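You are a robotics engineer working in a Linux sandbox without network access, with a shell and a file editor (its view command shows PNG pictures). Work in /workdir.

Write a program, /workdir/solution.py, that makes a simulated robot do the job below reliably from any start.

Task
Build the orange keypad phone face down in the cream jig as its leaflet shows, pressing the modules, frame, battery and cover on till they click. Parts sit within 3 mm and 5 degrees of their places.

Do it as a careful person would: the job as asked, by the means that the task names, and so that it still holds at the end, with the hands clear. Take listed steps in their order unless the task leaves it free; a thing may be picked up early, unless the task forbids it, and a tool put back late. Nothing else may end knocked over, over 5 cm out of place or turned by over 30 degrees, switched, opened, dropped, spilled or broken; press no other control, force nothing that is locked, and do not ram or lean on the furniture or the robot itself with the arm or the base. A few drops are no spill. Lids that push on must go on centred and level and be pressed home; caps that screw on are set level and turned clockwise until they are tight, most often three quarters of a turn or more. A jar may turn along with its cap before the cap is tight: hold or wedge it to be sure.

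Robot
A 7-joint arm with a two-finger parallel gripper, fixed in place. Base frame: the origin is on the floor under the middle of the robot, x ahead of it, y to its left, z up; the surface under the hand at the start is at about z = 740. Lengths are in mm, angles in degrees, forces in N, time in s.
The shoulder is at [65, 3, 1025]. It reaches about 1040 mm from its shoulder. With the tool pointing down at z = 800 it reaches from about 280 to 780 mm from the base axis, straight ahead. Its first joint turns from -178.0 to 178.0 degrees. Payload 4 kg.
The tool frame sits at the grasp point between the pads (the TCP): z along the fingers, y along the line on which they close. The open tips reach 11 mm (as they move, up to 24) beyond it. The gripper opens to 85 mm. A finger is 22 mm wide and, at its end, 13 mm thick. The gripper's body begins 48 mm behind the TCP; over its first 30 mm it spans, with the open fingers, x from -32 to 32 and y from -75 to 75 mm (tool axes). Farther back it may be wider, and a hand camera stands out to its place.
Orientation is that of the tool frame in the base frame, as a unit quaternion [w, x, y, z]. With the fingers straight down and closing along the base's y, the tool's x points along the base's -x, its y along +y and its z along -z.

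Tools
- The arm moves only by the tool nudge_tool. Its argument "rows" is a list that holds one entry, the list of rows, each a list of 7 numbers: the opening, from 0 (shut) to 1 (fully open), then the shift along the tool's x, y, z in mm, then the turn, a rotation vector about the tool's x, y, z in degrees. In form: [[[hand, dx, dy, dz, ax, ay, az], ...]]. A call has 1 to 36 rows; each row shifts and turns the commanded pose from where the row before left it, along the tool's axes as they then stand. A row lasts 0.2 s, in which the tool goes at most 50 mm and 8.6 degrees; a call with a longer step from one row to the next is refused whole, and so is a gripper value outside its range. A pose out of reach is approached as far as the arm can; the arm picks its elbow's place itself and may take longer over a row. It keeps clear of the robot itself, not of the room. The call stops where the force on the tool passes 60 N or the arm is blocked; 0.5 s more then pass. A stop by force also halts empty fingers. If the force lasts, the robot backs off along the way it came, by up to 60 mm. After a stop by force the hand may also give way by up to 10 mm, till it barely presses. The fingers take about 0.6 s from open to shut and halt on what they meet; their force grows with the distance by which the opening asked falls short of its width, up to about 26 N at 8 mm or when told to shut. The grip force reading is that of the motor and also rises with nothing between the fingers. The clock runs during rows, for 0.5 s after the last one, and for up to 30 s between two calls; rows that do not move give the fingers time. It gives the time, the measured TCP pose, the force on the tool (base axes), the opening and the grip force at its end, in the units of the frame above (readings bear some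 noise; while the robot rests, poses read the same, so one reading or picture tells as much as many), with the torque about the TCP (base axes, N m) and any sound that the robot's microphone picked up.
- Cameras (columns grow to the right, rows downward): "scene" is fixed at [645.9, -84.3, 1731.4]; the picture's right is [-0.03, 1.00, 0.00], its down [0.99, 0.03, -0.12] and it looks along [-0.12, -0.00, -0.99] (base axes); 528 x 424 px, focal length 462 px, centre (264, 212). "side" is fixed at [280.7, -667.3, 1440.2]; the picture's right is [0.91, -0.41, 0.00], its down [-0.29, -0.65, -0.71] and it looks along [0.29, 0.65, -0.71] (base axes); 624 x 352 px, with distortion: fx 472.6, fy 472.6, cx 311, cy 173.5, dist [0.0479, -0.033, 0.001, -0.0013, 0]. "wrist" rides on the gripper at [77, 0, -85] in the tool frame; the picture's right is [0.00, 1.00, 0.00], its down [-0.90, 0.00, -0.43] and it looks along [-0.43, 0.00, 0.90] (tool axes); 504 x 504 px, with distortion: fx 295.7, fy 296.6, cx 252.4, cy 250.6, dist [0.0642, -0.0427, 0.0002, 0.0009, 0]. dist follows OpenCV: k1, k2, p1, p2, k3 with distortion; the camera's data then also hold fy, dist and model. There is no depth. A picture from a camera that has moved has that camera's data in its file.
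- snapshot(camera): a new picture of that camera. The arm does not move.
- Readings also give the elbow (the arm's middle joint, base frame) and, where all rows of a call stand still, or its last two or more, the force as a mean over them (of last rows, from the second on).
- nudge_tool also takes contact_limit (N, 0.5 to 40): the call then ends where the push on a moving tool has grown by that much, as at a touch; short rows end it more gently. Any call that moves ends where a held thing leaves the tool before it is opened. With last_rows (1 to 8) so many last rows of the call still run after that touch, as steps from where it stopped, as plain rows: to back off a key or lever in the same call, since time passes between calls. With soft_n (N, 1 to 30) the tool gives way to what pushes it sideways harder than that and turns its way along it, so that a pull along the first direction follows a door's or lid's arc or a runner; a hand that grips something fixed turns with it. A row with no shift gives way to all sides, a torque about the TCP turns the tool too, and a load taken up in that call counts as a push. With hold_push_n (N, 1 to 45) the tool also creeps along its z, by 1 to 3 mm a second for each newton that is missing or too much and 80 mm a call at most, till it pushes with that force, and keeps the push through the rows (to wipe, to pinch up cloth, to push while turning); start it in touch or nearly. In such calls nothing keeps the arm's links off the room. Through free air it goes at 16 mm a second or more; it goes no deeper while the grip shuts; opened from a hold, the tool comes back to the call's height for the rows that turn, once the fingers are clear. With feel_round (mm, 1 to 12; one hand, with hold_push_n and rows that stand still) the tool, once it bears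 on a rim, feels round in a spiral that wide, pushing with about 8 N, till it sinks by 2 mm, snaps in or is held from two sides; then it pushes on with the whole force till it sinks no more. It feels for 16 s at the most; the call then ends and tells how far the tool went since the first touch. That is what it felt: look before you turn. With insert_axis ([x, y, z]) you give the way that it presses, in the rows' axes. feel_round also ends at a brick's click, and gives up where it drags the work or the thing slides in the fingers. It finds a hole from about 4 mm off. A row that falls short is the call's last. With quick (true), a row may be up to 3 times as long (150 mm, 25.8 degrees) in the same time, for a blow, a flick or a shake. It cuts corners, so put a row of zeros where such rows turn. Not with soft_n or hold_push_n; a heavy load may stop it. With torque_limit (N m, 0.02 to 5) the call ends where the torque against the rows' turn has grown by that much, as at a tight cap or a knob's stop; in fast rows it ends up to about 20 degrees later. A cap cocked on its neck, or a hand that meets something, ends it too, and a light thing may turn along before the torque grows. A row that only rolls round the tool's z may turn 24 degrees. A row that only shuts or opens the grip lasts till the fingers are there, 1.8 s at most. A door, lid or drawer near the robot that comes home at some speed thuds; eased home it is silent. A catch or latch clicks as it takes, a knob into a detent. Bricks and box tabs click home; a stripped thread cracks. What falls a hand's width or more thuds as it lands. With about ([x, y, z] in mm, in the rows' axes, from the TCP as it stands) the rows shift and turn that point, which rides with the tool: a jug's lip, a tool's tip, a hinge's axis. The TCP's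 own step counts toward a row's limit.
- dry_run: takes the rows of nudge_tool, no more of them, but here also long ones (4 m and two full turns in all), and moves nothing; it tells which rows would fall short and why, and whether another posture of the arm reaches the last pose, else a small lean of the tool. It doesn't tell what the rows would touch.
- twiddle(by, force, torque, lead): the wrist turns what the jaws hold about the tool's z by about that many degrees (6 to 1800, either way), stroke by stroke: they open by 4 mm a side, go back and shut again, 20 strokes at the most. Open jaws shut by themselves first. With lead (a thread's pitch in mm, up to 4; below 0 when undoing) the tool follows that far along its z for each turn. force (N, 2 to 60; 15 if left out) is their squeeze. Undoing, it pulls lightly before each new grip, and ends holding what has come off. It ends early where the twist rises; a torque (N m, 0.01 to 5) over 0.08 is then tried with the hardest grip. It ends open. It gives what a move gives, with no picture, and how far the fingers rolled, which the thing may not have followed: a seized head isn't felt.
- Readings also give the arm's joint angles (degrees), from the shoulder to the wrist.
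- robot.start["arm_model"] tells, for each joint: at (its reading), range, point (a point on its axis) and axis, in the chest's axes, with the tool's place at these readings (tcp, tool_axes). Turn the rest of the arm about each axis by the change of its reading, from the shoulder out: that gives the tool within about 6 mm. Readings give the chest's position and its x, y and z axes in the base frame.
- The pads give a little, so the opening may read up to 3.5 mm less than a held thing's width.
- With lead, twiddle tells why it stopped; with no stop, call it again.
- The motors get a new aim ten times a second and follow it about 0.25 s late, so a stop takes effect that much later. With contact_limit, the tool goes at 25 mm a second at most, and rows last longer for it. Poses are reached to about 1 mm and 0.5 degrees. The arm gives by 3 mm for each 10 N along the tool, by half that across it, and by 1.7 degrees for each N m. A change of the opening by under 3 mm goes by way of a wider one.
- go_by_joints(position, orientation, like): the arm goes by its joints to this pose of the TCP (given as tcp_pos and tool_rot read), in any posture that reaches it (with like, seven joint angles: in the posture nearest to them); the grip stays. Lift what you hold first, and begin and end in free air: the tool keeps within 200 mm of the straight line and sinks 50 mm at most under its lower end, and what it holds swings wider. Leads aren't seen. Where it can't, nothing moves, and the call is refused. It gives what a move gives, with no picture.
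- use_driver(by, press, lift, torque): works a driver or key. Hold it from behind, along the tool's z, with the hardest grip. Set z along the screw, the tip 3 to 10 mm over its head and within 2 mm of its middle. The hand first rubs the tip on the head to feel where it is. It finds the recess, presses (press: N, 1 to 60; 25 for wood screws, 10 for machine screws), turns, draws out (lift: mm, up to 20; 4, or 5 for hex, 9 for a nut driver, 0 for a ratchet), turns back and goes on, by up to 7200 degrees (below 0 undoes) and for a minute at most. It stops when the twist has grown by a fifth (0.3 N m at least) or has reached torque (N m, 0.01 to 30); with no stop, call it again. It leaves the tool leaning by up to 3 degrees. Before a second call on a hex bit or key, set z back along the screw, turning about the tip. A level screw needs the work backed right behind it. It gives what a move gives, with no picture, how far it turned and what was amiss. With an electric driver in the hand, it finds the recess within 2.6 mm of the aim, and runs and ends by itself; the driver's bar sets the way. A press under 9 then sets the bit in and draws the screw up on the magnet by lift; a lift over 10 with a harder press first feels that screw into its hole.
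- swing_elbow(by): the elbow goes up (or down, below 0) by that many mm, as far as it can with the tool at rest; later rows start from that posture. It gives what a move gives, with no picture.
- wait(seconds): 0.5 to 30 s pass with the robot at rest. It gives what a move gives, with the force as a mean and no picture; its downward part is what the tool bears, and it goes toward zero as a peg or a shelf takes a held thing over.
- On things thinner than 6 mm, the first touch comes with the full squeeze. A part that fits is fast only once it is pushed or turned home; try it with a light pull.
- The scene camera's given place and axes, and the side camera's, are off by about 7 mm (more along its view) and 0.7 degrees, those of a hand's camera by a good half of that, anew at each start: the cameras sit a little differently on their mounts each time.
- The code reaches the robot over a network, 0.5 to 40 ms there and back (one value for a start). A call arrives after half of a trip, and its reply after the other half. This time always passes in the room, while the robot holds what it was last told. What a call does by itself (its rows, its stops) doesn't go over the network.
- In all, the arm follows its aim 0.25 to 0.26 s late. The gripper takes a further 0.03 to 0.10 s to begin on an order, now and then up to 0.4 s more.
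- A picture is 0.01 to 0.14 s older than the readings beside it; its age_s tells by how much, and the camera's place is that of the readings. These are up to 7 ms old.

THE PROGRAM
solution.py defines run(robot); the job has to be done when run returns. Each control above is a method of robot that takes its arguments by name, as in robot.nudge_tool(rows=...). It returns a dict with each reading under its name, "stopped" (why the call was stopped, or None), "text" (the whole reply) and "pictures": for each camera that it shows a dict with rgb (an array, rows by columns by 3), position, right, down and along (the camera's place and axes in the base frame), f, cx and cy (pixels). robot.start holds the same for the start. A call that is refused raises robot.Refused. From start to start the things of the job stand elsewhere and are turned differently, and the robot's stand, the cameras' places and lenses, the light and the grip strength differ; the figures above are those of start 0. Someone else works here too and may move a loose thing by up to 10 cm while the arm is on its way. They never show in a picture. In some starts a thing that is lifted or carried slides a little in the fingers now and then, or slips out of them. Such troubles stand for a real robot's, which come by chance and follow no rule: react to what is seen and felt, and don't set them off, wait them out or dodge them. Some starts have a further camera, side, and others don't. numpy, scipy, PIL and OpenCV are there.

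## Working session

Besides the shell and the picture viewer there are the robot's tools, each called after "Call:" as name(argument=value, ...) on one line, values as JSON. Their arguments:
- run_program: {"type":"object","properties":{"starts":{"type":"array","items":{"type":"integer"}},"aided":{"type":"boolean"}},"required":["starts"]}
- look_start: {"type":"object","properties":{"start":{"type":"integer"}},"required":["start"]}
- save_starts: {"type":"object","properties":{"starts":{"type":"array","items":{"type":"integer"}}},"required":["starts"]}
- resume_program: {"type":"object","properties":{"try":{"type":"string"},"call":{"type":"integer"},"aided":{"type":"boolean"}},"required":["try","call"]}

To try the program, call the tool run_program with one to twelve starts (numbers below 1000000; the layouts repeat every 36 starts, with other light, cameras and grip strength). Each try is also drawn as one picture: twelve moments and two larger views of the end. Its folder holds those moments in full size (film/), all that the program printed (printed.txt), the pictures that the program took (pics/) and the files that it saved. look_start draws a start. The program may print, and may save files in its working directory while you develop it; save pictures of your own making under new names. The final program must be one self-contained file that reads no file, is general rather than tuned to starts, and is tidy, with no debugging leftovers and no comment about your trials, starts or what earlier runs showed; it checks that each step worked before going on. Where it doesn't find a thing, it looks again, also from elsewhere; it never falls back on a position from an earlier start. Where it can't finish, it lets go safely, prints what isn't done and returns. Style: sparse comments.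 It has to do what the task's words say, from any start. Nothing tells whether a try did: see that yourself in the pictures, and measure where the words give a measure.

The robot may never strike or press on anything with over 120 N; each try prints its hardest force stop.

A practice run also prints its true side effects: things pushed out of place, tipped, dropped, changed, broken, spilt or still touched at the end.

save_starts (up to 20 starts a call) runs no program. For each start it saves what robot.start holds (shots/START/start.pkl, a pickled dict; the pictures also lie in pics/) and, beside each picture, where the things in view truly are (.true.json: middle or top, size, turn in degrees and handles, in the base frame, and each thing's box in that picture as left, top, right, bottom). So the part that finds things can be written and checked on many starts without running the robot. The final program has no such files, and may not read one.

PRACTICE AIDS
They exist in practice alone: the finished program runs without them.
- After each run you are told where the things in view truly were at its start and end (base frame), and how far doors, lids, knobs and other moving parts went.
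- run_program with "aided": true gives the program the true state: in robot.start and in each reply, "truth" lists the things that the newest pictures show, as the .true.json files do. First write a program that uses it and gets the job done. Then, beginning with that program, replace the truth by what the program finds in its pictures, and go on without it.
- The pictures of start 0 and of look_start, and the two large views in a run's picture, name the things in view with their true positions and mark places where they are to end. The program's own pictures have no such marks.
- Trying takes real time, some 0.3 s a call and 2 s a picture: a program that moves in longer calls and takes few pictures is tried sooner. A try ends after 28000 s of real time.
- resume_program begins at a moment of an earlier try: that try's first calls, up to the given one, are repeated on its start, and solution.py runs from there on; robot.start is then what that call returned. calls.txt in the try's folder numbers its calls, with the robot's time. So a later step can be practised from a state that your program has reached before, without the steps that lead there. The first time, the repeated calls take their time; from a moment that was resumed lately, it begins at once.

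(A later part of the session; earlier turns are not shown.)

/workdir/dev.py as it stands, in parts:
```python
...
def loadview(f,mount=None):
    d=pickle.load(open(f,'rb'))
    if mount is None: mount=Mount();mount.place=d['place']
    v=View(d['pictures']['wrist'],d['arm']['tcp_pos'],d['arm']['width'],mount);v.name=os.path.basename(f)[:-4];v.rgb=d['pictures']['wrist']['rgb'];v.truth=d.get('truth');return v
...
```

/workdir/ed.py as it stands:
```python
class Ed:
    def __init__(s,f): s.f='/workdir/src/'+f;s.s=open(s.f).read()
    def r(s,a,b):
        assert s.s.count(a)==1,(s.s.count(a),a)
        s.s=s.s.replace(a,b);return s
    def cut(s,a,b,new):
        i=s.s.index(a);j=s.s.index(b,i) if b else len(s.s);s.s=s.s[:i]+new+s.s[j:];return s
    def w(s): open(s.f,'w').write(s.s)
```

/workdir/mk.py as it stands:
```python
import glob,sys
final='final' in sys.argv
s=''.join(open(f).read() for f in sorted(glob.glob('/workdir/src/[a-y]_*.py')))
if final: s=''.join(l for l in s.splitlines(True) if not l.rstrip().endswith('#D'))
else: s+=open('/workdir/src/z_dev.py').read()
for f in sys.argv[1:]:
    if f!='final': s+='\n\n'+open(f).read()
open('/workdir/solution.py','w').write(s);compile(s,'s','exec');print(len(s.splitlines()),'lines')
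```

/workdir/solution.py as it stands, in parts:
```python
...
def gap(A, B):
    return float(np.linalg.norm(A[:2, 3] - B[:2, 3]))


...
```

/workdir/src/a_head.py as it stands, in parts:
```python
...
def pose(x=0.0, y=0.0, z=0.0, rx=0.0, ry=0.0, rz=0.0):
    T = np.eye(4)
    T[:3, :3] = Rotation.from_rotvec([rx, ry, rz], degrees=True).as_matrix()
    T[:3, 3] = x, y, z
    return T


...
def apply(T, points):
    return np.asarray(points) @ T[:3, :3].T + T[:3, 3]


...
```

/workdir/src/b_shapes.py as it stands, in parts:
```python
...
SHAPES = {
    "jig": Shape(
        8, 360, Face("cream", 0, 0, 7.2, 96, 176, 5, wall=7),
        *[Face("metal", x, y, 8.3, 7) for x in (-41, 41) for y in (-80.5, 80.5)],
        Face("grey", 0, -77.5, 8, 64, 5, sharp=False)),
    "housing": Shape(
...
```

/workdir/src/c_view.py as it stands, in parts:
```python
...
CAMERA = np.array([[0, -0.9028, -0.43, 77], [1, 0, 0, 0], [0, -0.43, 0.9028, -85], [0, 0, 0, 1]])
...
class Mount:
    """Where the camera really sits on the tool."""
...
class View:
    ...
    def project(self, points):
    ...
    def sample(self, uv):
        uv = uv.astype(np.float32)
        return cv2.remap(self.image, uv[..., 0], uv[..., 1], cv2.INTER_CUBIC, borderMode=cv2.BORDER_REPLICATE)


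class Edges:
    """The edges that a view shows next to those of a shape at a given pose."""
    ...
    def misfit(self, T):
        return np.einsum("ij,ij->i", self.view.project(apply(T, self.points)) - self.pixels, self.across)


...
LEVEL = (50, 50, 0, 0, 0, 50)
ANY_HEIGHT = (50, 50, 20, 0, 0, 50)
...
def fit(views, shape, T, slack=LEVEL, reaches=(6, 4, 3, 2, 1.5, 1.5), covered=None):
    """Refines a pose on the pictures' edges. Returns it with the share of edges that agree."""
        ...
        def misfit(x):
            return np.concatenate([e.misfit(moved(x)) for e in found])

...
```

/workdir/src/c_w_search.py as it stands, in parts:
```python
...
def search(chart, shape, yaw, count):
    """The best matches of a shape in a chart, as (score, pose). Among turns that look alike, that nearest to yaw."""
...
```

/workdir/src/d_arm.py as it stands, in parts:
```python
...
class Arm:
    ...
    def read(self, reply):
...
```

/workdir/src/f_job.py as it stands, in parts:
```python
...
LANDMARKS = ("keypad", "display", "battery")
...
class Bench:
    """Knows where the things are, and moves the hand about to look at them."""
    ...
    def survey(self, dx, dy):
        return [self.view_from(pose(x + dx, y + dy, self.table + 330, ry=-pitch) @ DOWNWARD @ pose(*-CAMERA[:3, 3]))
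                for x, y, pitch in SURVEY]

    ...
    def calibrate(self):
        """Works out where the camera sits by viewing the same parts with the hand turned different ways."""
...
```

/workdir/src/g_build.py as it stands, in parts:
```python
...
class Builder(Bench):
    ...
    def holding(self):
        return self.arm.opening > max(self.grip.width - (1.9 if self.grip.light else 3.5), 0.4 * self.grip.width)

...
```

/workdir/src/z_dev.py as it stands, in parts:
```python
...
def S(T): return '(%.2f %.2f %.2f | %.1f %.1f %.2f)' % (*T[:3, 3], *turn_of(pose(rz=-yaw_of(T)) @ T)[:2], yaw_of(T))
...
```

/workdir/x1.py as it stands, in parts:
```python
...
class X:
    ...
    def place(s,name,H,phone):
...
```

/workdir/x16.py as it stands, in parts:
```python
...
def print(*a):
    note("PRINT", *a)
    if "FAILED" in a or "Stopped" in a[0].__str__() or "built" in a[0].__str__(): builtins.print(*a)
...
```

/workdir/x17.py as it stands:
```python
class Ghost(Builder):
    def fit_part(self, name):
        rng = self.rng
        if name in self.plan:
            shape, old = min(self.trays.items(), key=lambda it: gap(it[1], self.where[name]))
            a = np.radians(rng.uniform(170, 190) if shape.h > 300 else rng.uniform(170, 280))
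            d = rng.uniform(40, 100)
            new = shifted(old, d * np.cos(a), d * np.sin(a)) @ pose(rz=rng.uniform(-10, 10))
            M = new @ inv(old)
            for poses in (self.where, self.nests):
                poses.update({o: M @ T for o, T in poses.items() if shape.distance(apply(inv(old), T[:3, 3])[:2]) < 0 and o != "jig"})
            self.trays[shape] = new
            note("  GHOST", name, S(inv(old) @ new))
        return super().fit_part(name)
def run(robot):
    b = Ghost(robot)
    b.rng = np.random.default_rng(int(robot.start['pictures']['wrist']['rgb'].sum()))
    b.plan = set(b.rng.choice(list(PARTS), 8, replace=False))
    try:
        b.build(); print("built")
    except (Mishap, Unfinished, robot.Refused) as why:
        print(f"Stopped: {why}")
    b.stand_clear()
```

View /workdir/v/o.png

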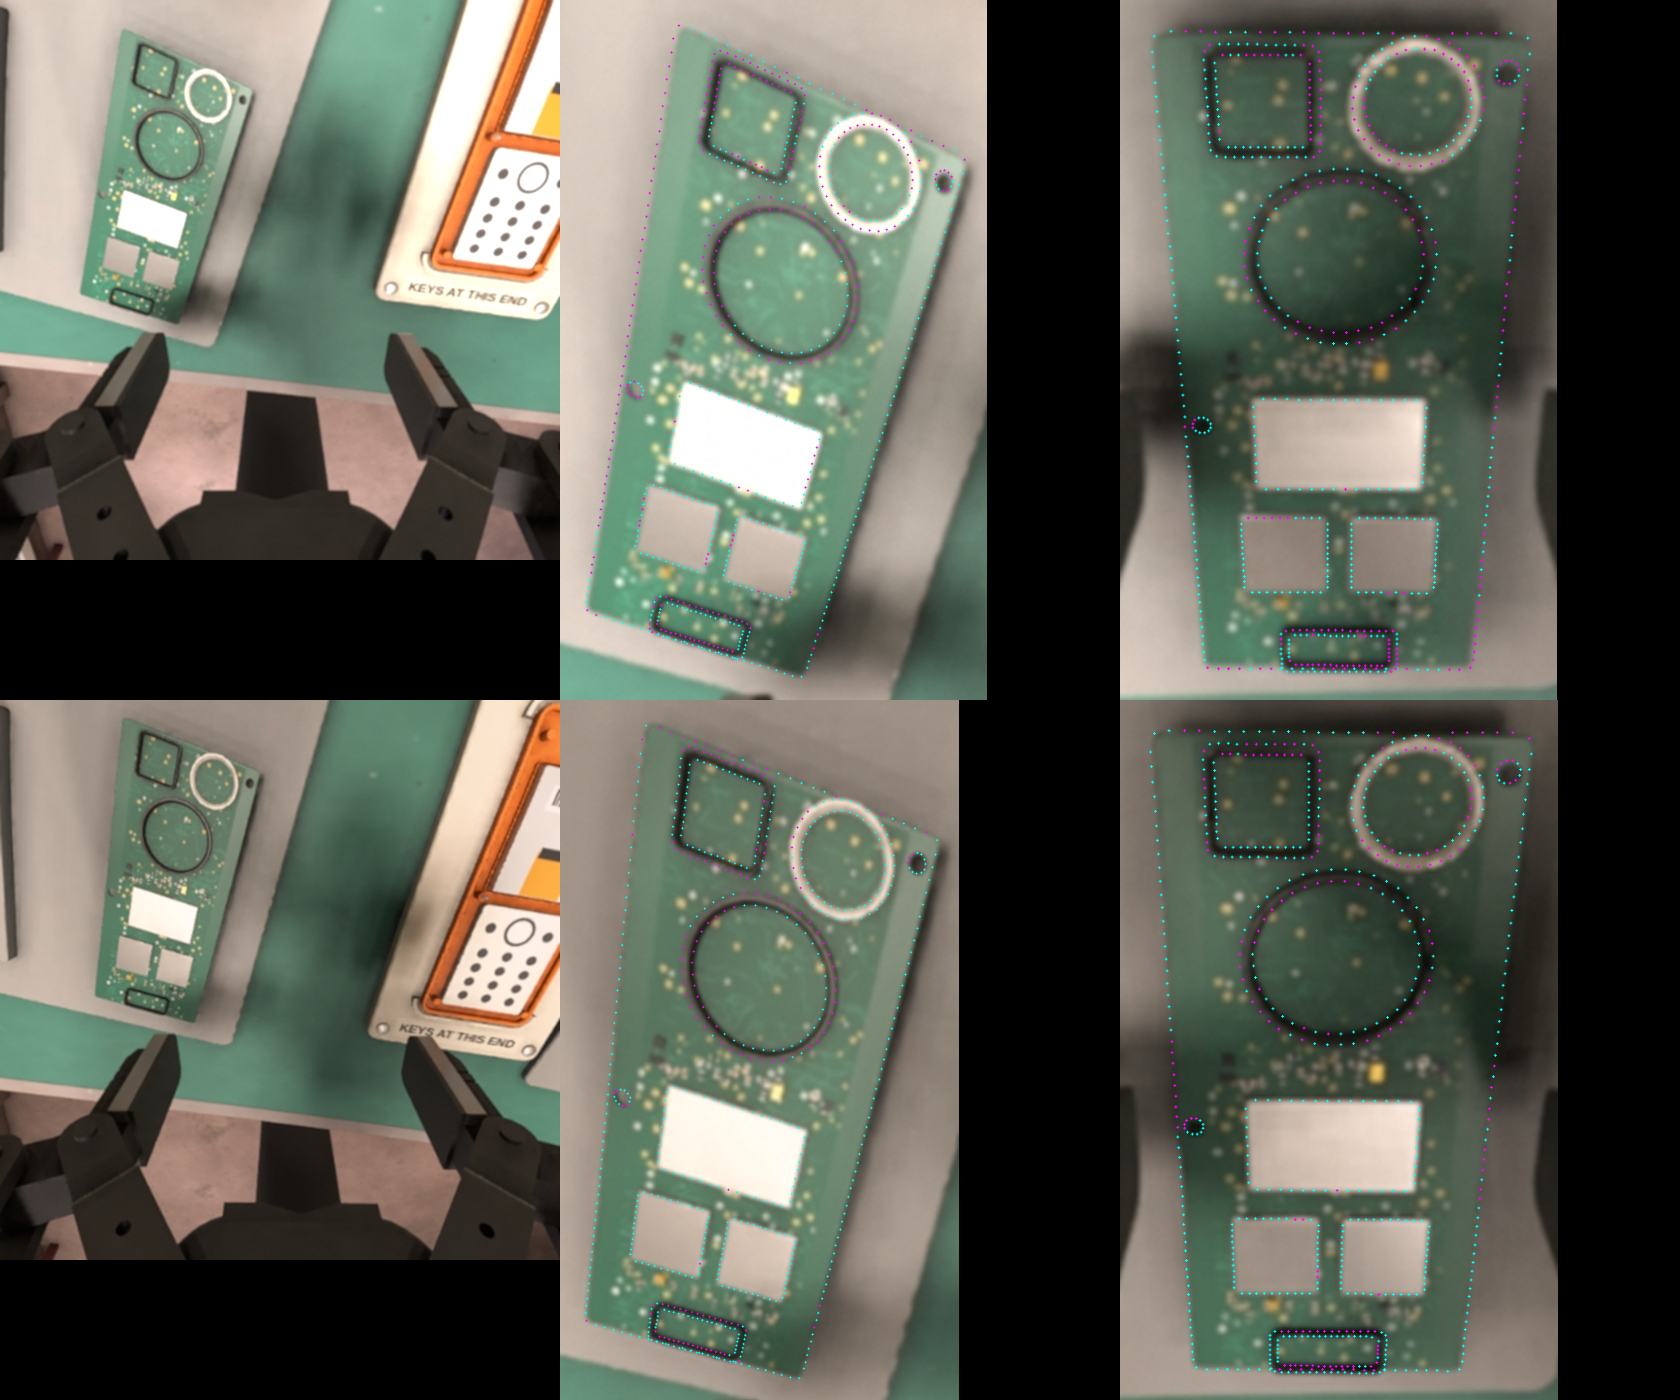

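```bash
cd /workdir; cat > t19.py <<'EOF'
import glob,re,numpy as np,pickle
np.set_printoptions(precision=2,suppress=True,linewidth=170)
rows=[];names=[]
for f in sorted(glob.glob('runs/0[234]*/log.txt')):
    L=open(f).read()
    s=f.split('/')[1]
    m=re.search(r"calibrated \[(.*?)\] \[.*?\] (\S+) \d+ (\[.*\])",L)
    if not m or s[4:] in [n[4:] for n in names]: continue
    try: z=[float(x[1:].split()[2]) for x in eval(m[3])]
    except: continue
    if len(z)<3: continue
    hf=[]
    for n in ('housing','keypad','display','board','battery','cover'):
        k=re.search(r"== %s\n(?:(?!.*==).*\n)*?.*hold free \(\S+ \S+ (\S+) .*\) (\S+)"%n,L)
        hf.append(float(k[1]) if k else np.nan)
    k=re.search(r"== board\n(?:(?!.*==).*\n)*?.*measured board 0 .*\) (\S+)",L)
    try: rgb=pickle.load(open(f[:-7]+'009.pkl','rb'))['pictures']['wrist']['rgb']
    except: continue
    rows.append([np.median(rgb[:252]),(rgb[:252].min(-1)>250).mean()*100,*(np.array(z)-752),*hf,float(k[1]) if k else np.nan,float(m[2])]);names.append(s)
R=np.array(rows)
print('gain sat | zk zd zb | hold: housing keypad display board battery cover | board agree, calib')
for i in np.argsort(R[:,2])[[*range(12),*range(-5,0)]]: print(R[i],names[i])
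print(len(R),np.nanmean(R,0),'\n',np.nanstd(R,0))
ok=~np.isnan(R).any(1);print(ok.sum());print(np.corrcoef(R[ok].T)[[0,1,2,3,4]])
EOF
python t19.py
```

```text
gain sat | zk zd zb | hold: housing keypad display board battery cover | board agree, calib
[130.     0.14  -0.74   0.     0.07  -0.16  -0.37   0.3   -0.13   0.31  -0.32    nan   0.94] 022_start48
[91.    0.   -0.68  0.14  0.     nan   nan   nan   nan   nan   nan   nan  0.92] 021_start6
[100.     0.    -0.66   0.02   0.     0.05  -0.5   -0.06  -0.54    nan    nan    nan   0.95] 022_start53
[99.    0.   -0.65  0.    0.06 -0.17  0.07  0.33 -0.41  1.22 -0.06   nan  0.93] 025_start65
[96.    0.   -0.64  0.01  0.    0.35 -0.31  0.6  -0.37  0.91 -0.09  0.78  0.94] 037_start121
[116.     0.    -0.63   0.     0.09    nan    nan    nan    nan    nan    nan    nan   0.95] 020_start30
[87.    0.   -0.62  0.    0.16 -0.06 -0.49  0.58 -0.42  0.61 -0.01   nan  0.94] 022_start37
[97.    0.   -0.62  0.01  0.   -0.62 -0.82  0.3  -0.48  0.21 -0.3   0.72  0.93] 037_start72
[143.     0.03  -0.55   0.     0.19    nan    nan    nan    nan    nan    nan    nan   0.91] 023_start74
[155.     0.86  -0.55   0.     0.02  -0.73  -0.87  -0.41  -1.5    0.54  -0.67   0.09   0.86] 043_start199
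[107.     0.    -0.53   0.     0.05  -0.06  -0.47   0.25  -0.49   0.11  -0.18   0.77   0.94] 042_start184
[115.     0.    -0.53   0.01   0.     0.32  -0.37   0.77  -0.37   1.48  -0.36   0.76   0.94] 037_start78
[129.     0.    -0.02   0.     0.13    nan    nan    nan    nan    nan    nan    nan   0.96] 020_start34
[126.     0.    -0.02   0.     0.12   0.41   0.05    nan    nan    nan    nan    nan   0.96] 025_start64
[101.     0.    -0.02   0.     0.25   0.72  -0.28   0.55  -0.07   0.72   0.17   0.82   0.95] 042_start185
[141.     0.29   0.     0.49  -0.03  -0.2   -0.21   0.79    nan    nan    nan    nan   0.93] 025_start60
[86.    0.    0.    0.08 -0.13  0.02   nan   nan -0.2   0.56 -0.28  0.82  0.95] 041_start9
91 [119.96   0.33  -0.33   0.03   0.1    0.18  -0.3    0.34  -0.24   0.74  -0.03   0.74   0.94] 
 [18.8   1.1   0.17  0.07  0.11  0.3   0.28  0.26  0.34  0.52  0.24  0.19  0.02]
32
[[ 1.    0.72 -0.18  0.01  0.07 -0.21 -0.07 -0.12 -0.15 -0.22 -0.26 -0.36 -0.41]
 [ 0.72  1.   -0.24 -0.14  0.18 -0.1  -0.2  -0.08 -0.16 -0.26 -0.21 -0.18 -0.36]
 [-0.18 -0.24  1.   -0.08  0.44  0.43  0.45  0.08  0.46  0.1   0.51  0.26  0.34]
 [ 0.01 -0.14 -0.08  1.   -0.33 -0.11 -0.32  0.02 -0.15 -0.12 -0.07 -0.44 -0.09]
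 [ 0.07  0.18  0.44 -0.33  1.    0.22  0.44  0.21  0.49 -0.1   0.48  0.23  0.28]]
```

```bash
cd /workdir; cat > t20.py <<'EOF'
from dev import *
import re
from scipy.optimize import least_squares
seen=set()
for d in sorted(glob.glob('runs/04[123]*')):
    p=pickle.load(open(d+'/009.pkl','rb'))['pictures']['wrist']
    seen.add((p['f'],p.get('fy'),p['cx'],p['cy'],tuple(p['dist'])))
print(seen)
for d in ['runs/043_start199','runs/043_start198','runs/043_start197','runs/042_start190','runs/042_start186','runs/042_start185']:
    L=open(d+'/log.txt').read()
    st=eval(re.search(r"stock (\{.*\})",L)[1])
    def P(s):
        a=s.strip('()').replace('|','').split();return pose(*map(float,a[:3]),rz=float(a[5]))
    mount=Mount();mount.place=pickle.load(open(d+'/011.pkl','rb'))['place']
    views=[loadview(f'{d}/{n:03d}.pkl',mount) for n in range(1,11)]
    names=['keypad','display','battery','board','housing','cover']
    poses={n:fit(views,SHAPES[n],P(st[n]),LEVEL,(3,2,1.5))[0] for n in names}
    base=[(v.focal.copy(),v.centre.copy(),np.array(v.dist,float)) for v in views];place=mount.place.copy()
    for free in ('none','f','swell','f swell','f k c swell'):
        x0=np.zeros(6+3*len(names)+5)
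        def setx(x):
            mount.place=place@pose(*x[:6]);e=x[-5:]
            for v,(f,c,k) in zip(views,base):
                v.focal=f*(1+e[0]/100*('f' in free.split()));v.dist=k+np.array([e[1]/100*('k' in free.split()),0,0,0,0]);v.centre=c+e[2:4]*('c' in free.split())
            return {n:poses[n]@pose(r[0],r[1],rz=r[2]) for n,r in zip(names,x[6:-5].reshape(-1,3))}
        for it in range(2):
            now=setx(x0)
            E=[(n,Edges(v,SHAPES[n],now[n],2)) for n in names for v in views];E=[(n,e) for n,e in E if e.share>.5]
            w=np.concatenate([e.weight for n,e in E])
            sg=np.concatenate([np.tanh(np.log((e.view.sample((e.pixels+1.5*e.across)[None])[0].mean(-1).clip(0)+10)/(e.view.sample((e.pixels-1.5*e.across)[None])[0].mean(-1).clip(0)+10))) for n,e in E])
            def res(x):
                now=setx(x);return np.concatenate([e.misfit(now[n]) for n,e in E])-x[-1]*sg*('swell' in free)
            r=least_squares(lambda x:np.r_[res(x)*np.sqrt(w),x*1e-2],x0,loss='cauchy',f_scale=.5,max_nfev=12);x0=r.x
        rr=res(x0);print(d[-8:],f'{free:12}',x0[:3],x0[-5:],'agree %.3f rms %.3f'%(((abs(rr)<.8)&(w>0)).mean(),np.sqrt(np.average(np.minimum(rr**2,1),weights=w))))
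EOF
timeout 560 python t20.py
```

```text
{(295.7, 296.6, 252.4, 250.6, (np.float64(0.0642), np.float64(-0.0427), np.float64(0.0002), np.float64(0.0009), np.float64(0.0)))}
start199 none         [ 0.26  0.06 -0.7 ] [0. 0. 0. 0. 0.] agree 0.786 rms 0.578
start199 f            [ 0.23 -0.11  0.39] [-0.43  0.    0.    0.    0.  ] agree 0.784 rms 0.578
start199 swell        [ 0.25 -0.04 -0.51] [0.   0.   0.   0.   0.89] agree 0.841 rms 0.484
start199 f swell      [ 0.25 -0.02 -0.63] [0.05 0.   0.   0.   0.89] agree 0.843 rms 0.484
start199 f k c swell  [ 0.21 -0.02 -0.59] [ 0.09 -0.32 -0.53  0.72  0.88] agree 0.843 rms 0.482
start198 none         [-0.04 -0.34  0.15] [0. 0. 0. 0. 0.] agree 0.864 rms 0.474
start198 f            [-0.04 -0.34  0.17] [-0.01  0.    0.    0.    0.  ] agree 0.864 rms 0.474
start198 swell        [-0.04 -0.37  0.22] [0.   0.   0.   0.   0.38] agree 0.872 rms 0.450
start198 f swell      [-0.03 -0.34  0.07] [0.06 0.   0.   0.   0.38] agree 0.874 rms 0.449
start198 f k c swell  [ 0.12 -0.25 -0.55] [ 0.33 -0.46  0.57  1.53  0.4 ] agree 0.874 rms 0.444
start197 none         [ 0.25 -0.34  0.22] [0. 0. 0. 0. 0.] agree 0.910 rms 0.400
start197 f            [ 0.24 -0.35  0.27] [-0.02  0.    0.    0.    0.  ] agree 0.912 rms 0.401
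start197 swell        [ 0.25 -0.35  0.25] [0.   0.   0.   0.   0.09] agree 0.909 rms 0.399
start197 f swell      [ 0.25 -0.35  0.24] [0.01 0.   0.   0.   0.09] agree 0.910 rms 0.398
start197 f k c swell  [ 0.36 -0.27 -0.07] [ 0.18 -0.27  0.26  0.8   0.09] agree 0.910 rms 0.394
start190 none         [ 0.51 -0.18  0.23] [0. 0. 0. 0. 0.] agree 0.928 rms 0.386
start190 f            [ 0.5  -0.19  0.3 ] [-0.03  0.    0.    0.    0.  ] agree 0.928 rms 0.387
start190 swell        [ 0.51 -0.18  0.23] [ 0.    0.    0.    0.   -0.01] agree 0.928 rms 0.386
start190 f swell      [ 0.5  -0.19  0.3 ] [-0.03  0.    0.    0.   -0.01] agree 0.928 rms 0.386
start190 f k c swell  [ 0.61 -0.1  -0.2 ] [ 0.2  -0.39  0.86  1.2   0.01] agree 0.932 rms 0.380
start186 none         [ 0.25 -0.16  0.16] [0. 0. 0. 0. 0.] agree 0.894 rms 0.435
start186 f            [ 0.25 -0.15  0.06] [0.04 0.   0.   0.   0.  ] agree 0.895 rms 0.435
start186 swell        [ 0.22 -0.19  0.21] [0.   0.   0.   0.   0.26] agree 0.893 rms 0.423
start186 f swell      [ 0.24 -0.17 -0.07] [0.12 0.   0.   0.   0.27] agree 0.895 rms 0.421
start186 f k c swell  [ 0.26 -0.12 -0.24] [ 0.23 -0.16  0.13  0.5   0.27] agree 0.896 rms 0.419
start185 none         [-0.43 -0.31  0.29] [0. 0. 0. 0. 0.] agree 0.919 rms 0.385
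start185 f            [-0.43 -0.31  0.27] [0.01 0.   0.   0.   0.  ] agree 0.918 rms 0.385
start185 swell        [-0.43 -0.31  0.3 ] [0.   0.   0.   0.   0.04] agree 0.918 rms 0.385
start185 f swell      [-0.43 -0.31  0.26] [0.02 0.   0.   0.   0.04] agree 0.918 rms 0.385
start185 f k c swell  [-0.35 -0.18 -0.21] [ 0.18 -0.26  0.12  1.15  0.04] agree 0.918 rms 0.385
```

```bash
cd /workdir; rm -rf src_bak12; cp -r src src_bak12; python - <<'EOF'
from ed import Ed
(Ed('c_view.py')
 .r('''    """Where the camera really sits on the tool."""

    def __init__(self):
        self.place = CAMERA
''','''    """Where the camera really sits on the tool, and by how many pixels bright things swell in its pictures."""

    def __init__(self):
        self.place, self.swell = CAMERA, 0.0
''')
 .r('''            self.pixels, self.across, self.weight = np.zeros((0, 2)), np.zeros((0, 2)), np.zeros(0)
''','''            self.pixels = self.across = np.zeros((0, 2))
            self.weight = self.contrast = np.zeros(0)
''')
 .r('''        self.pixels = uv + np.where(peak[best], offsets[best], 0)[:, None] * self.across

    def misfit(self, T):
        return np.einsum("ij,ij->i", self.view.project(apply(T, self.points)) - self.pixels, self.across)
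''','''        self.pixels = uv + np.where(peak[best], offsets[best], 0)[:, None] * self.across
        inner, outer = view.sample(np.array([self.pixels + k * self.across for k in (-1.5, 1.5)])).mean(-1).clip(0) + 10
        self.contrast = np.tanh(np.log(outer / inner))

    def misfit(self, T):
        off = np.einsum("ij,ij->i", self.view.project(apply(T, self.points)) - self.pixels, self.across)
        return off - self.view.mount.swell * self.contrast
''').w())
(Ed('c_w_search.py')
 .r('''    """Improves the camera's place and the poses of level things together, from edges in several views."""
    place, names = mount.place, list(poses)

    def moved(x):
        mount.place = place @ pose(*x[:6])
        return {name: poses[name] @ pose(*row[:3], rz=row[3]) for name, row in zip(names, x[6:].reshape(-1, 4))}
''','''    """Improves the camera's data and the poses of level things together, from edges in several views."""
    place, swell, names = mount.place, mount.swell, list(poses)

    def moved(x):
        mount.place, mount.swell = place @ pose(*x[:6]), swell + x[6]
        return {name: poses[name] @ pose(*row[:3], rz=row[3]) for name, row in zip(names, x[7:].reshape(-1, 4))}
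''')
 .r("(8, 8, 8, 1, 1, 1) + (20,)","(8, 8, 8, 1, 1, 1, 0.5 * (softness < 3)) + (20,)").w())
(Ed('f_job.py')
 .r("self.mount.place, self.where, views = CAMERA, {}, self.survey(*shift)\n","self.mount = Mount()\n            self.where, views = {}, self.survey(*shift)\n")
 .r('round(agree, 2), len(edges), [S(self.where[n]) for n in poses])','round(agree, 2), len(edges), [S(self.where[n]) for n in poses], "swell", round(self.mount.swell, 2))').w())
(Ed('z_dev.py').r('"place": bench.mount.place,','"place": bench.mount.place, "swell": bench.mount.swell,').w())
EOF
sed -i "s/mount.place=d\['place'\]/mount.place=d['place'];mount.swell=d.get('swell',0.)/" dev.py
cat > t21.py <<'EOF'
from dev import *
import re
from multiprocessing import Pool
cv2.setNumThreads(1)
def P(s):
    a=s.strip('()').replace('|','').split();return pose(*map(float,a[:3]),rz=float(a[5]))
_solve=solve
N=['housing','keypad','display','board','battery','cover']
def one(d):
    global solve
    import dev
    dev.note=lambda *a:None
    L=open(d+'/log.txt').read()
    m=re.search(r"p(\d+) calibrated .* \d+ (\[.*\])",L)
    if not m or m[1]!='010': return
    try: g=[P(x) for x in eval(m[2])]
    except: return
    if len(g)<3: return
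    out=[]
    for use in (0,1):
        def sv(misfit,weight,slack,softness,prior=None):
            slack=list(slack)
            if len(slack)>6 and not use: slack[6]=0
            return _solve(misfit,weight,slack,softness,prior)
        dev.solve=sv
        b=Bench.__new__(Bench);b.mount=Mount();b.table=740.;b.nests={};b.trays={};b.tray=np.eye(4)
        b.where=dict(zip(LANDMARKS,g));it=iter(range(7,11))
        b.view_from=lambda t:loadview(f'{d}/{next(it):03d}.pkl',b.mount)
        try:
            if not b.calibrate(): return
        except FileNotFoundError: return
        row=[b.mount.swell]+[b.where[n][2,3]-752 for n in LANDMARKS];ag=[]
        for n in N:
            k=re.search(r"== %s\n(?:(?!.*(?:==|shut)).*\n)*?.*located %s False (\(.*\))\n(?:(?!.*==).*\n)*?.* p(\d+) +before"%(n,n),L)
            if not k or not os.path.exists(f'{d}/{k[2]}.pkl'): row.append(np.nan);ag.append(np.nan);continue
            T=P(k[1]);T[2,3]=752;v=loadview(f'{d}/{k[2]}.pkl',b.mount)
            T,a=fit([v],SHAPES[n],T,LEVEL,(4,3,2,1.5));T2,a2=fit([v],SHAPES[n],T,ANY_HEIGHT,(3,2,1.5));row.append(T2[2,3]-752);ag.append(a)
        out.append(row+ag)
    return d,np.array(out)
ds={}
for d in sorted(glob.glob('runs/0[234]*')):
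    if os.path.exists(d+'/log.txt') and os.path.exists(d+'/040.pkl'): ds[d.split('_')[1]]=d
R=[r for r in Pool(2).map(one,list(ds.values())) if r]
pickle.dump(R,open('t21.pkl','wb'))
A=np.array([r[1] for r in R]);print(len(A))
for u in (0,1): print('mean',np.nanmean(A[:,u],0),'\nstd ',np.nanstd(A[:,u],0),'\nmin ',np.nanmin(A[:,u],0),'\nmax ',np.nanmax(A[:,u],0))
print(np.sort(A[:,1,0]))
for i in np.argsort(-A[:,1,0])[:5]: print(R[i][0]);print(A[i])
EOF
OMP_NUM_THREADS=1 OPENBLAS_NUM_THREADS=1 timeout 570 python t21.py
```

```text
80
mean [ 0.   -0.33  0.02  0.09  0.08 -0.58  0.27 -0.25  0.12 -0.67  0.96  0.96  0.95  0.76  0.87  0.82] 
std  [0.   0.16 0.06 0.1  0.21 0.27 0.21 0.23 0.32 0.41 0.03 0.01 0.03 0.12 0.03 0.11] 
min  [ 0.   -0.74  0.   -0.14 -0.62 -1.5  -0.13 -0.93 -0.67 -1.64  0.87  0.91  0.85  0.17  0.8   0.22] 
max  [ 0.    0.    0.26  0.43  0.5  -0.1   0.68  0.29  0.8  -0.09  1.    0.99  0.99  0.85  0.93  0.9 ]
mean [ 0.16 -0.28  0.01  0.13  0.18 -0.46  0.25 -0.15  0.12 -0.58  0.95  0.96  0.96  0.76  0.87  0.83] 
std  [0.16 0.14 0.04 0.1  0.2  0.22 0.2  0.2  0.3  0.38 0.04 0.01 0.03 0.11 0.03 0.11] 
min  [-0.04 -0.66  0.   -0.13 -0.37 -0.88 -0.14 -0.55 -0.65 -1.55  0.84  0.94  0.84  0.18  0.8   0.24] 
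max  [ 0.81  0.    0.25  0.46  0.62 -0.04  0.7   0.42  0.77 -0.02  1.    0.99  0.99  0.85  0.95  0.9 ]
[-0.04 -0.03 -0.02 -0.02 -0.02 -0.01 -0.01 -0.   -0.    0.    0.01  0.01  0.01  0.01  0.02  0.02  0.04  0.04  0.04  0.05  0.05  0.05  0.05  0.06  0.06  0.07
  0.07  0.07  0.08  0.08  0.09  0.09  0.09  0.11  0.11  0.11  0.11  0.12  0.12  0.12  0.12  0.13  0.13  0.14  0.15  0.15  0.15  0.16  0.16  0.16  0.18  0.2
  0.2   0.22  0.23  0.23  0.24  0.24  0.24  0.25  0.26  0.26  0.26  0.27  0.27  0.27  0.29  0.29  0.29  0.31  0.33  0.36  0.38  0.39  0.43  0.47  0.49  0.55
  0.56  0.81]
runs/043_start199
[[ 0.   -0.56  0.    0.   -0.62 -1.5  -0.13 -0.93 -0.01 -1.3   0.91  0.91  0.85  0.69  0.81  0.72]
 [ 0.81 -0.4   0.    0.19  0.12 -0.77  0.24 -0.14  0.3  -0.52  0.98  0.95  0.84  0.73  0.82  0.86]]
runs/028_start4
[[ 0.   -0.15  0.05  0.    0.02 -0.79  0.19 -0.37   nan   nan  0.94  0.95  0.89  0.7    nan   nan]
 [ 0.56 -0.14  0.    0.03  0.27 -0.53  0.   -0.09   nan   nan  0.9   0.94  0.88  0.69   nan   nan]]
runs/024_start73
[[ 0.   -0.31  0.14  0.     nan   nan   nan   nan   nan   nan   nan   nan   nan   nan   nan   nan]
 [ 0.55 -0.21  0.    0.03   nan   nan   nan   nan   nan   nan   nan   nan   nan   nan   nan   nan]]
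runs/028_start60
[[ 0.   -0.34  0.26  0.   -0.02 -0.72  0.57 -0.44 -0.13 -0.33  0.97  0.97  0.88  0.74  0.87  0.9 ]
 [ 0.49 -0.3   0.09  0.    0.15 -0.53  0.4  -0.21 -0.21 -0.22  0.98  0.95  0.92  0.74  0.88  0.9 ]]
runs/023_start74
[[ 0.   -0.55  0.    0.18   nan   nan   nan   nan   nan   nan   nan   nan   nan   nan   nan   nan]
 [ 0.47 -0.4   0.    0.29   nan   nan   nan   nan   nan   nan   nan   nan   nan   nan   nan   nan]]
```

```bash
cd /workdir; python - <<'EOF'
from ed import Ed
(Ed('g_build.py')
 .r('''"""Measures how the part sits between the pads."""''','''"""Measures how the part sits between the pads. A poor match that two fresh grips don't cure is let pass."""''')
 .r('''        slid = gap(T, expected) > (1.5 if shape.small else 2.5)
''','''        poor = agree < (0.35 if shape.small else 0.55)
''')
 .r("            slid |= more > agree","            poor |= more > agree")
 .r('''        if slid or agree < (0.35 if shape.small else 0.55) or not self.holding():
''','''        self.poor_holds = (self.poor_holds + 1) % 3 if poor else 0
        if self.poor_holds or gap(T, expected) > (1.5 if shape.small else 2.5) or not self.holding():
''').w())
(Ed('f_job.py')
 .r("        self.first_views, self.misses, self.dragged = [], [], []\n","        self.first_views, self.misses, self.dragged, self.poor_holds = [], [], [], 0\n").w())
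EOF
python mk.py final; awk 'length>120{print FNR": "$0}' solution.py; python mk.py x17.py
```

```text
1603 lines
1679 lines
```

Call:
run_program(starts=[193,196,199,195,198,201,202,203], aided=true)

```text
start 193: the program ran to its end; ended at 1283 s after 805 calls; force stops 0; side effects: none; picture: runs/044_start193/film.png
truly, at the start (base frame, mm): front housing middle [571.0, 243.0, 757.0], turned -92.0 degrees; rubber keypad middle [551.0, -105.0, 755.0], turned -75.0 degrees; display module middle [568.0, -183.0, 754.0], turned -82.0 degrees; earpiece middle [680.0, -62.0, 754.0], turned -73.0 degrees; main board middle [568.0, 153.0, 754.0], turned -94.0 degrees; round loudspeaker middle [624.0, -89.0, 755.0], turned -78.0 degrees; camera block middle [721.0, -109.0, 756.0], turned -72.0 degrees; torch lamp middle [732.0, -160.0, 756.0], turned -78.0 degrees; buzzer motor middle [728.0, -51.0, 755.0], turned -83.0 degrees; middle frame middle [766.0, 225.0, 757.0], turned 76.0 degrees; block battery middle [651.0, -165.0, 757.0], turned -74.0 degrees; battery cover middle [727.0, 147.0, 754.0], turned -92.0 degrees; port bung middle [521.0, 439.0, 757.0], turned -87.0 degrees; push button middle [555.0, 405.0, 757.0], turned -90.0 degrees; fittings board middle [555.0, 465.0, 746.0], turned -90.0 degrees; circuit board middle [555.0, 507.0, 758.0], turned -88.0 degrees
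truly, at the end (base frame, mm): front housing middle [615.0, 34.0, 753.0], turned -90.0 degrees; rubber keypad middle [583.0, 34.0, 751.0], turned -90.0 degrees; display module middle [637.0, 34.0, 752.0], turned -90.0 degrees; main board middle [614.0, 34.0, 756.0], turned -90.0 degrees; round loudspeaker middle [641.0, 34.0, 759.0], turned -91.0 degrees; camera block middle [664.0, 45.0, 760.0], turned -90.0 degrees; torch lamp middle [664.0, 24.0, 760.0], turned -91.0 degrees; buzzer motor middle [561.0, 34.0, 759.0], turned -91.0 degrees; middle frame middle [615.0, 34.0, 760.0], turned -90.0 degrees; block battery middle [597.0, 34.0, 763.0], turned -90.0 degrees; battery cover middle [615.0, 34.0, 767.0], turned -90.0 degrees; module board middle [652.0, -124.0, 746.0], turned -78.0 degrees; shell board middle [649.0, 195.0, 746.0], turned -92.0 degrees; push button middle [555.0, 405.0, 757.0], turned -90.0 degrees; power bank sleeve middle [735.0, 395.0, 781.0], turned -87.0 degrees; keypad phone leaflet middle [1002.0, 48.0, 873.0], turned -94.0 degrees
built

start 196: the program ran to its end; ended at 1182 s after 742 calls; force stops 0; side effects: none; picture: runs/044_start196/film.png
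truly, at the start (base frame, mm): front housing middle [610.0, 183.0, 757.0], turned -90.0 degrees; rubber keypad middle [559.0, -170.0, 755.0], turned -86.0 degrees; display module middle [560.0, -250.0, 754.0], turned -93.0 degrees; earpiece middle [693.0, -153.0, 754.0], turned -84.0 degrees; main board middle [609.0, 93.0, 754.0], turned -92.0 degrees; round loudspeaker middle [634.0, -169.0, 755.0], turned -89.0 degrees; camera block middle [724.0, -207.0, 756.0], turned -83.0 degrees; torch lamp middle [725.0, -259.0, 756.0], turned -89.0 degrees; buzzer motor middle [743.0, -152.0, 755.0], turned -94.0 degrees; middle frame middle [791.0, 182.0, 759.0], turned -55.0 degrees; block battery middle [645.0, -249.0, 757.0], turned -85.0 degrees; battery cover middle [769.0, 91.0, 754.0], turned -90.0 degrees; port bung middle [571.0, 339.0, 757.0], turned -87.0 degrees; push button middle [605.0, 305.0, 757.0], turned -90.0 degrees; fittings board middle [605.0, 365.0, 746.0], turned -90.0 degrees; charge display middle [639.0, 343.0, 757.0], turned -94.0 degrees
truly, at the end (base frame, mm): front housing middle [665.0, -65.0, 753.0], turned -90.0 degrees; rubber keypad middle [634.0, -65.0, 751.0], turned -90.0 degrees; display module middle [687.0, -66.0, 752.0], turned -90.0 degrees; earpiece middle [720.0, -65.0, 752.0], turned -90.0 degrees; main board middle [666.0, -66.0, 756.0], turned -90.0 degrees; round loudspeaker middle [692.0, -65.0, 759.0], turned -91.0 degrees; camera block middle [716.0, -54.0, 760.0], turned -89.0 degrees; torch lamp middle [716.0, -75.0, 760.0], turned -90.0 degrees; buzzer motor middle [613.0, -66.0, 759.0], turned -90.0 degrees; middle frame middle [665.0, -65.0, 760.0], turned -90.0 degrees; block battery middle [647.0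, -66.0, 763.0], turned -90.0 degrees; battery cover middle [665.0, -65.0, 767.0], turned -89.0 degrees; module board middle [654.0, -208.0, 746.0], turned -89.0 degrees; shell board middle [689.0, 137.0, 746.0], turned -90.0 degrees; push button middle [605.0, 305.0, 757.0], turned -90.0 degrees; power bank sleeve middle [785.0, 295.0, 781.0], turned -87.0 degrees
built

start 199: the program ran to its end; ended at 1401 s after 882 calls; force stops 0; side effects: none; picture: runs/044_start199/film.png
truly, at the start (base frame, mm): front housing middle [580.0, 234.0, 757.0], turned -102.0 degrees; rubber keypad middle [593.0, -159.0, 755.0], turned -85.0 degrees; display module middle [595.0, -239.0, 754.0], turned -92.0 degrees; earpiece middle [728.0, -140.0, 754.0], turned -83.0 degrees; main board middle [562.0, 146.0, 754.0], turned -104.0 degrees; round loudspeaker middle [668.0, -157.0, 755.0], turned -88.0 degrees; camera block middle [759.0, -195.0, 756.0], turned -82.0 degrees; torch lamp middle [761.0, -247.0, 756.0], turned -88.0 degrees; buzzer motor middle [778.0, -139.0, 755.0], turned -93.0 degrees; middle frame middle [773.0, 213.0, 759.0], turned -175.0 degrees; block battery middle [680.0, -237.0, 757.0], turned -84.0 degrees; battery cover middle [719.0, 113.0, 754.0], turned -102.0 degrees; module board middle [689.0, -196.0, 746.0], turned -88.0 degrees
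truly, at the end (base frame, mm): front housing middle [615.0, -15.0, 753.0], turned -90.0 degrees; rubber keypad middle [583.0, -15.0, 751.0], turned -90.0 degrees; display module middle [637.0, -15.0, 752.0], turned -90.0 degrees; main board middle [615.0, -15.0, 756.0], turned -90.0 degrees; round loudspeaker middle [641.0, -15.0, 759.0], turned -93.0 degrees; camera block middle [665.0, -4.0, 760.0], turned -91.0 degrees; torch lamp middle [665.0, -25.0, 760.0], turned -91.0 degrees; buzzer motor middle [562.0, -15.0, 759.0], turned -90.0 degrees; middle frame middle [615.0, -15.0, 760.0], turned -90.0 degrees; block battery middle [597.0, -15.0, 763.0], turned -90.0 degrees; battery cover middle [615.0, -15.0, 767.0], turned -90.0 degrees; shell board middle [650.0, 174.0, 746.0], turned -102.0 degrees; module board middle [689.0, -197.0, 746.0], turned -88.0 degrees; power bank sleeve middle [735.0, 345.0, 781.0], turned -87.0 degrees; keypad phone leaflet middle [987.0, -70.0, 873.0], turned -86.0 degrees; port bung middle [521.0, 389.0, 757.0], turned -87.0 degrees
built

start 195: the program ran to its end; ended at 1222 s after 732 calls; force stops 0; side effects: none; picture: runs/044_start195/film.png
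truly, at the start (base frame, mm): front housing middle [576.0, 240.0, 757.0], turned -92.0 degrees; rubber keypad middle [595.0, -124.0, 755.0], turned -79.0 degrees; display module middle [606.0, -203.0, 754.0], turned -86.0 degrees; earpiece middle [726.0, -90.0, 754.0], turned -77.0 degrees; main board middle [572.0, 150.0, 754.0], turned -94.0 degrees; round loudspeaker middle [669.0, -114.0, 755.0], turned -82.0 degrees; camera block middle [764.0, -141.0, 756.0], turned -76.0 degrees; torch lamp middle [771.0, -192.0, 756.0], turned -82.0 degrees; buzzer motor middle [776.0, -83.0, 755.0], turned -87.0 degrees; middle frame middle [732.0, 284.0, 753.0], turned 91.0 degrees; block battery middle [690.0, -191.0, 757.0], turned -78.0 degrees; battery cover middle [732.0, 143.0, 754.0], turned -92.0 degrees; module board middle [694.0, -150.0, 746.0], turned -82.0 degrees
truly, at the end (base frame, mm): front housing middle [615.0, 35.0, 753.0], turned -90.0 degrees; rubber keypad middle [584.0, 35.0, 751.0], turned -90.0 degrees; display module middle [637.0, 35.0, 752.0], turned -90.0 degrees; main board middle [615.0, 35.0, 756.0], turned -90.0 degrees; round loudspeaker middle [642.0, 35.0, 759.0], turned -101.0 degrees; camera block middle [665.0, 46.0, 760.0], turned -89.0 degrees; torch lamp middle [665.0, 25.0, 760.0], turned -91.0 degrees; middle frame middle [615.0, 35.0, 760.0], turned -90.0 degrees; block battery middle [597.0, 35.0, 763.0], turned -90.0 degrees; battery cover middle [615.0, 35.0, 767.0], turned -90.0 degrees; shell board middle [654.0, 192.0, 746.0], turned -92.0 degrees; module board middle [694.0, -150.0, 746.0], turned -82.0 degrees; push button middle [555.0, 405.0, 757.0], turned -90.0 degrees; keypad phone leaflet middle [967.0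, -8.0, 873.0], turned -89.0 degrees; power bank sleeve middle [735.0, 395.0, 781.0], turned -87.0 degrees; port bung middle [521.0, 439.0, 757.0], turned -87.0 degrees
built

start 198: the program ran to its end; ended at 1368 s after 840 calls; force stops 0; side effects: none; picture: runs/044_start198/film.png
truly, at the start (base frame, mm): front housing middle [647.0, 281.0, 757.0], turned -97.0 degrees; rubber keypad middle [596.0, -66.0, 755.0], turned -92.0 degrees; display module middle [589.0, -145.0, 754.0], turned -99.0 degrees; earpiece middle [732.0, -62.0, 754.0], turned -90.0 degrees; main board middle [636.0, 192.0, 754.0], turned -99.0 degrees; round loudspeaker middle [671.0, -72.0, 755.0], turned -95.0 degrees; camera block middle [757.0, -120.0, 756.0], turned -89.0 degrees; torch lamp middle [753.0, -171.0, 756.0], turned -95.0 degrees; buzzer motor middle [782.0, -67.0, 755.0], turned -100.0 degrees; middle frame middle [629.0, 114.0, 758.0], turned 17.0 degrees; block battery middle [674.0, -153.0, 757.0], turned -91.0 degrees; battery cover middle [795.0, 172.0, 754.0], turned -97.0 degrees; module board middle [688.0, -114.0, 746.0], turned -95.0 degrees
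truly, at the end (base frame, mm): front housing middle [665.0, 35.0, 753.0], turned -90.0 degrees; rubber keypad middle [633.0, 35.0, 751.0], turned -90.0 degrees; display module middle [687.0, 35.0, 752.0], turned -90.0 degrees; earpiece middle [719.0, 35.0, 752.0], turned -90.0 degrees; main board middle [665.0, 34.0, 756.0], turned -90.0 degrees; round loudspeaker middle [692.0, 34.0, 759.0], turned -91.0 degrees; camera block middle [715.0, 45.0, 760.0], turned -90.0 degrees; torch lamp middle [715.0, 24.0, 760.0], turned -90.0 degrees; buzzer motor middle [612.0, 34.0, 759.0], turned -90.0 degrees; middle frame middle [665.0, 35.0, 760.0], turned -90.0 degrees; block battery middle [647.0, 34.0, 763.0], turned -90.0 degrees; battery cover middle [665.0, 35.0, 767.0], turned -90.0 degrees; module board middle [688.0, -114.0, 746.0], turned -95.0 degrees; shell board middle [721.0, 226.0, 746.0], turned -97.0 degrees; push button middle [605.0, 405.0, 757.0], turned -90.0 degrees; keypad phone leaflet middle [1030.0, 12.0, 873.0], turned -86.0 degrees
the arm stopped: stopped in row 8: the held thing left the tool; the commanded pose is now the measured one
the cover has slid in the fingers
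built

start 201: the program ran to its end; ended at 1536 s after 1031 calls; force stops 0; side effects: none; picture: runs/044_start201/film.png
truly, at the start (base frame, mm): front housing middle [557.0, 165.0, 757.0], turned -90.0 degrees; rubber keypad middle [547.0, -229.0, 755.0], turned -83.0 degrees; display module middle [552.0, -309.0, 754.0], turned -90.0 degrees; earpiece middle [681.0, -205.0, 754.0], turned -81.0 degrees; main board middle [557.0, 75.0, 754.0], turned -92.0 degrees; round loudspeaker middle [622.0, -224.0, 755.0], turned -86.0 degrees; camera block middle [714.0, -258.0, 756.0], turned -80.0 degrees; torch lamp middle [717.0, -310.0, 756.0], turned -86.0 degrees; buzzer motor middle [730.0, -202.0, 755.0], turned -91.0 degrees; middle frame middle [632.0, -21.0, 755.0], turned 4.0 degrees; block battery middle [637.0, -303.0, 757.0], turned -82.0 degrees; battery cover middle [717.0, 76.0, 754.0], turned -90.0 degrees; module board middle [644.0, -263.0, 746.0], turned -86.0 degrees
truly, at the end (base frame, mm): front housing middle [615.0, -65.0, 753.0], turned -90.0 degrees; rubber keypad middle [584.0, -65.0, 751.0], turned -90.0 degrees; display module middle [638.0, -66.0, 752.0], turned -90.0 degrees; earpiece middle [670.0, -66.0, 752.0], turned -90.0 degrees; main board middle [615.0, -66.0, 756.0], turned -90.0 degrees; round loudspeaker middle [642.0, -66.0, 759.0], turned -91.0 degrees; camera block middle [665.0, -55.0, 760.0], turned -90.0 degrees; torch lamp middle [665.0, -76.0, 760.0], turned -90.0 degrees; buzzer motor middle [562.0, -65.0, 759.0], turned -90.0 degrees; middle frame middle [615.0, -65.0, 760.0], turned -90.0 degrees; block battery middle [597.0, -66.0, 763.0], turned -90.0 degrees; battery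 cover middle [615.0, -65.0, 767.0], turned -90.0 degrees; shell board middle [637.0, 120.0, 746.0], turned -90.0 degrees; module board middle [644.0, -263.0, 746.0], turned -86.0 degrees; push button middle [555.0, 305.0, 757.0], turned -90.0 degrees; power bank sleeve middle [735.0, 295.0, 781.0], turned -87.0 degrees
built

start 202: the program ran to its end; ended at 1180 s after 736 calls; force stops 0; side effects: none; picture: runs/044_start202/film.png
truly, at the start (base frame, mm): front housing middle [519.0, 185.0, 757.0], turned -86.0 degrees; rubber keypad middle [477.0, -196.0, 755.0], turned -90.0 degrees; display module middle [473.0, -276.0, 754.0], turned -97.0 degrees; earpiece middle [613.0, -188.0, 754.0], turned -88.0 degrees; main board middle [525.0, 95.0, 754.0], turned -88.0 degrees; round loudspeaker middle [552.0, -200.0, 755.0], turned -93.0 degrees; camera block middle [640.0, -245.0, 756.0], turned -87.0 degrees; torch lamp middle [637.0, -297.0, 756.0], turned -93.0 degrees; buzzer motor middle [663.0, -191.0, 755.0], turned -98.0 degrees; middle frame middle [654.0, -56.0, 755.0], turned 131.0 degrees; block battery middle [558.0, -280.0, 757.0], turned -89.0 degrees; battery cover middle [685.0, 106.0, 754.0], turned -86.0 degrees; shell board middle [602.0, 146.0, 746.0], turned -86.0 degrees; push button middle [505.0, 305.0, 757.0], turned -90.0 degrees; port bung middle [471.0, 339.0, 757.0], turned -87.0 degrees; charge display middle [539.0, 343.0, 757.0], turned -94.0 degrees
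truly, at the end (base frame, mm): front housing middle [565.0, -65.0, 753.0], turned -90.0 degrees; rubber keypad middle [533.0, -65.0, 751.0], turned -90.0 degrees; display module middle [587.0, -65.0, 752.0], turned -90.0 degrees; earpiece middle [619.0, -65.0, 752.0], turned -91.0 degrees; main board middle [565.0, -65.0, 756.0], turned -90.0 degrees; round loudspeaker middle [591.0, -65.0, 759.0], turned -91.0 degrees; camera block middle [615.0, -54.0, 760.0], turned -90.0 degrees; torch lamp middle [615.0, -75.0, 760.0], turned -91.0 degrees; buzzer motor middle [512.0, -65.0, 759.0], turned -90.0 degrees; middle frame middle [565.0, -65.0, 760.0], turned -90.0 degrees; block battery middle [547.0, -65.0, 763.0], turned -90.0 degrees; battery cover middle [565.0, -65.0, 767.0], turned -90.0 degrees; module board middle [570.0, -241.0, 746.0], turned -93.0 degrees; shell board middle [602.0, 146.0, 746.0], turned -86.0 degrees; power bank sleeve middle [685.0, 296.0, 781.0], turned -87.0 degrees; keypad phone leaflet middle [946.0, -13.0, 873.0], turned -98.0 degrees
built

start 203: the program ran to its end; ended at 1381 s after 868 calls; force stops 0; side effects: none; picture: runs/044_start203/film.png
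truly, at the start (base frame, mm): front housing middle [544.0, 293.0, 757.0], turned -90.0 degrees; rubber keypad middle [514.0, -127.0, 755.0], turned -86.0 degrees; display module middle [515.0, -207.0, 754.0], turned -93.0 degrees; earpiece middle [649.0, -110.0, 754.0], turned -84.0 degrees; main board middle [543.0, 203.0, 754.0], turned -92.0 degrees; round loudspeaker middle [589.0, -126.0, 755.0], turned -89.0 degrees; camera block middle [679.0, -165.0, 756.0], turned -83.0 degrees; torch lamp middle [680.0, -217.0, 756.0], turned -89.0 degrees; buzzer motor middle [699.0, -110.0, 755.0], turned -94.0 degrees; middle frame middle [707.0, 47.0, 752.0], turned 36.0 degrees; block battery middle [600.0, -206.0, 757.0], turned -85.0 degrees; battery cover middle [703.0, 202.0, 754.0], turned -90.0 degrees; module board middle [609.0, -166.0, 746.0], turned -89.0 degrees; shell board middle [624.0, 248.0, 746.0], turned -90.0 degrees
truly, at the end (base frame, mm): front housing middle [615.0, 34.0, 753.0], turned -90.0 degrees; rubber keypad middle [583.0, 35.0, 751.0], turned -90.0 degrees; display module middle [637.0, 34.0, 752.0], turned -90.0 degrees; earpiece middle [669.0, 34.0, 752.0], turned -90.0 degrees; main board middle [615.0, 34.0, 756.0], turned -90.0 degrees; round loudspeaker middle [641.0, 34.0, 759.0], turned -91.0 degrees; camera block middle [665.0, 45.0, 760.0], turned -89.0 degrees; torch lamp middle [665.0, 24.0, 760.0], turned -91.0 degrees; buzzer motor middle [562.0, 34.0, 759.0], turned -89.0 degrees; middle frame middle [615.0, 34.0, 760.0], turned -90.0 degrees; block battery middle [597.0, 34.0, 763.0], turned -90.0 degrees; battery cover middle [615.0, 34.0, 767.0], turned -90.0 degrees; module board middle [609.0, -166.0, 746.0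], turned -89.0 degrees; shell board middle [624.0, 248.0, 746.0], turned -90.0 degrees; keypad phone leaflet middle [949.0, 62.0, 873.0], turned -89.0 degrees; push button middle [555.0, 405.0, 757.0], turned -90.0 degrees
the arm stopped: stopped in row 15: the held thing left the tool; the commanded pose is now the measured one
the board slipped out
the arm stopped: stopped in row 1: the held thing left the tool; the commanded pose is now the measured one
built
```

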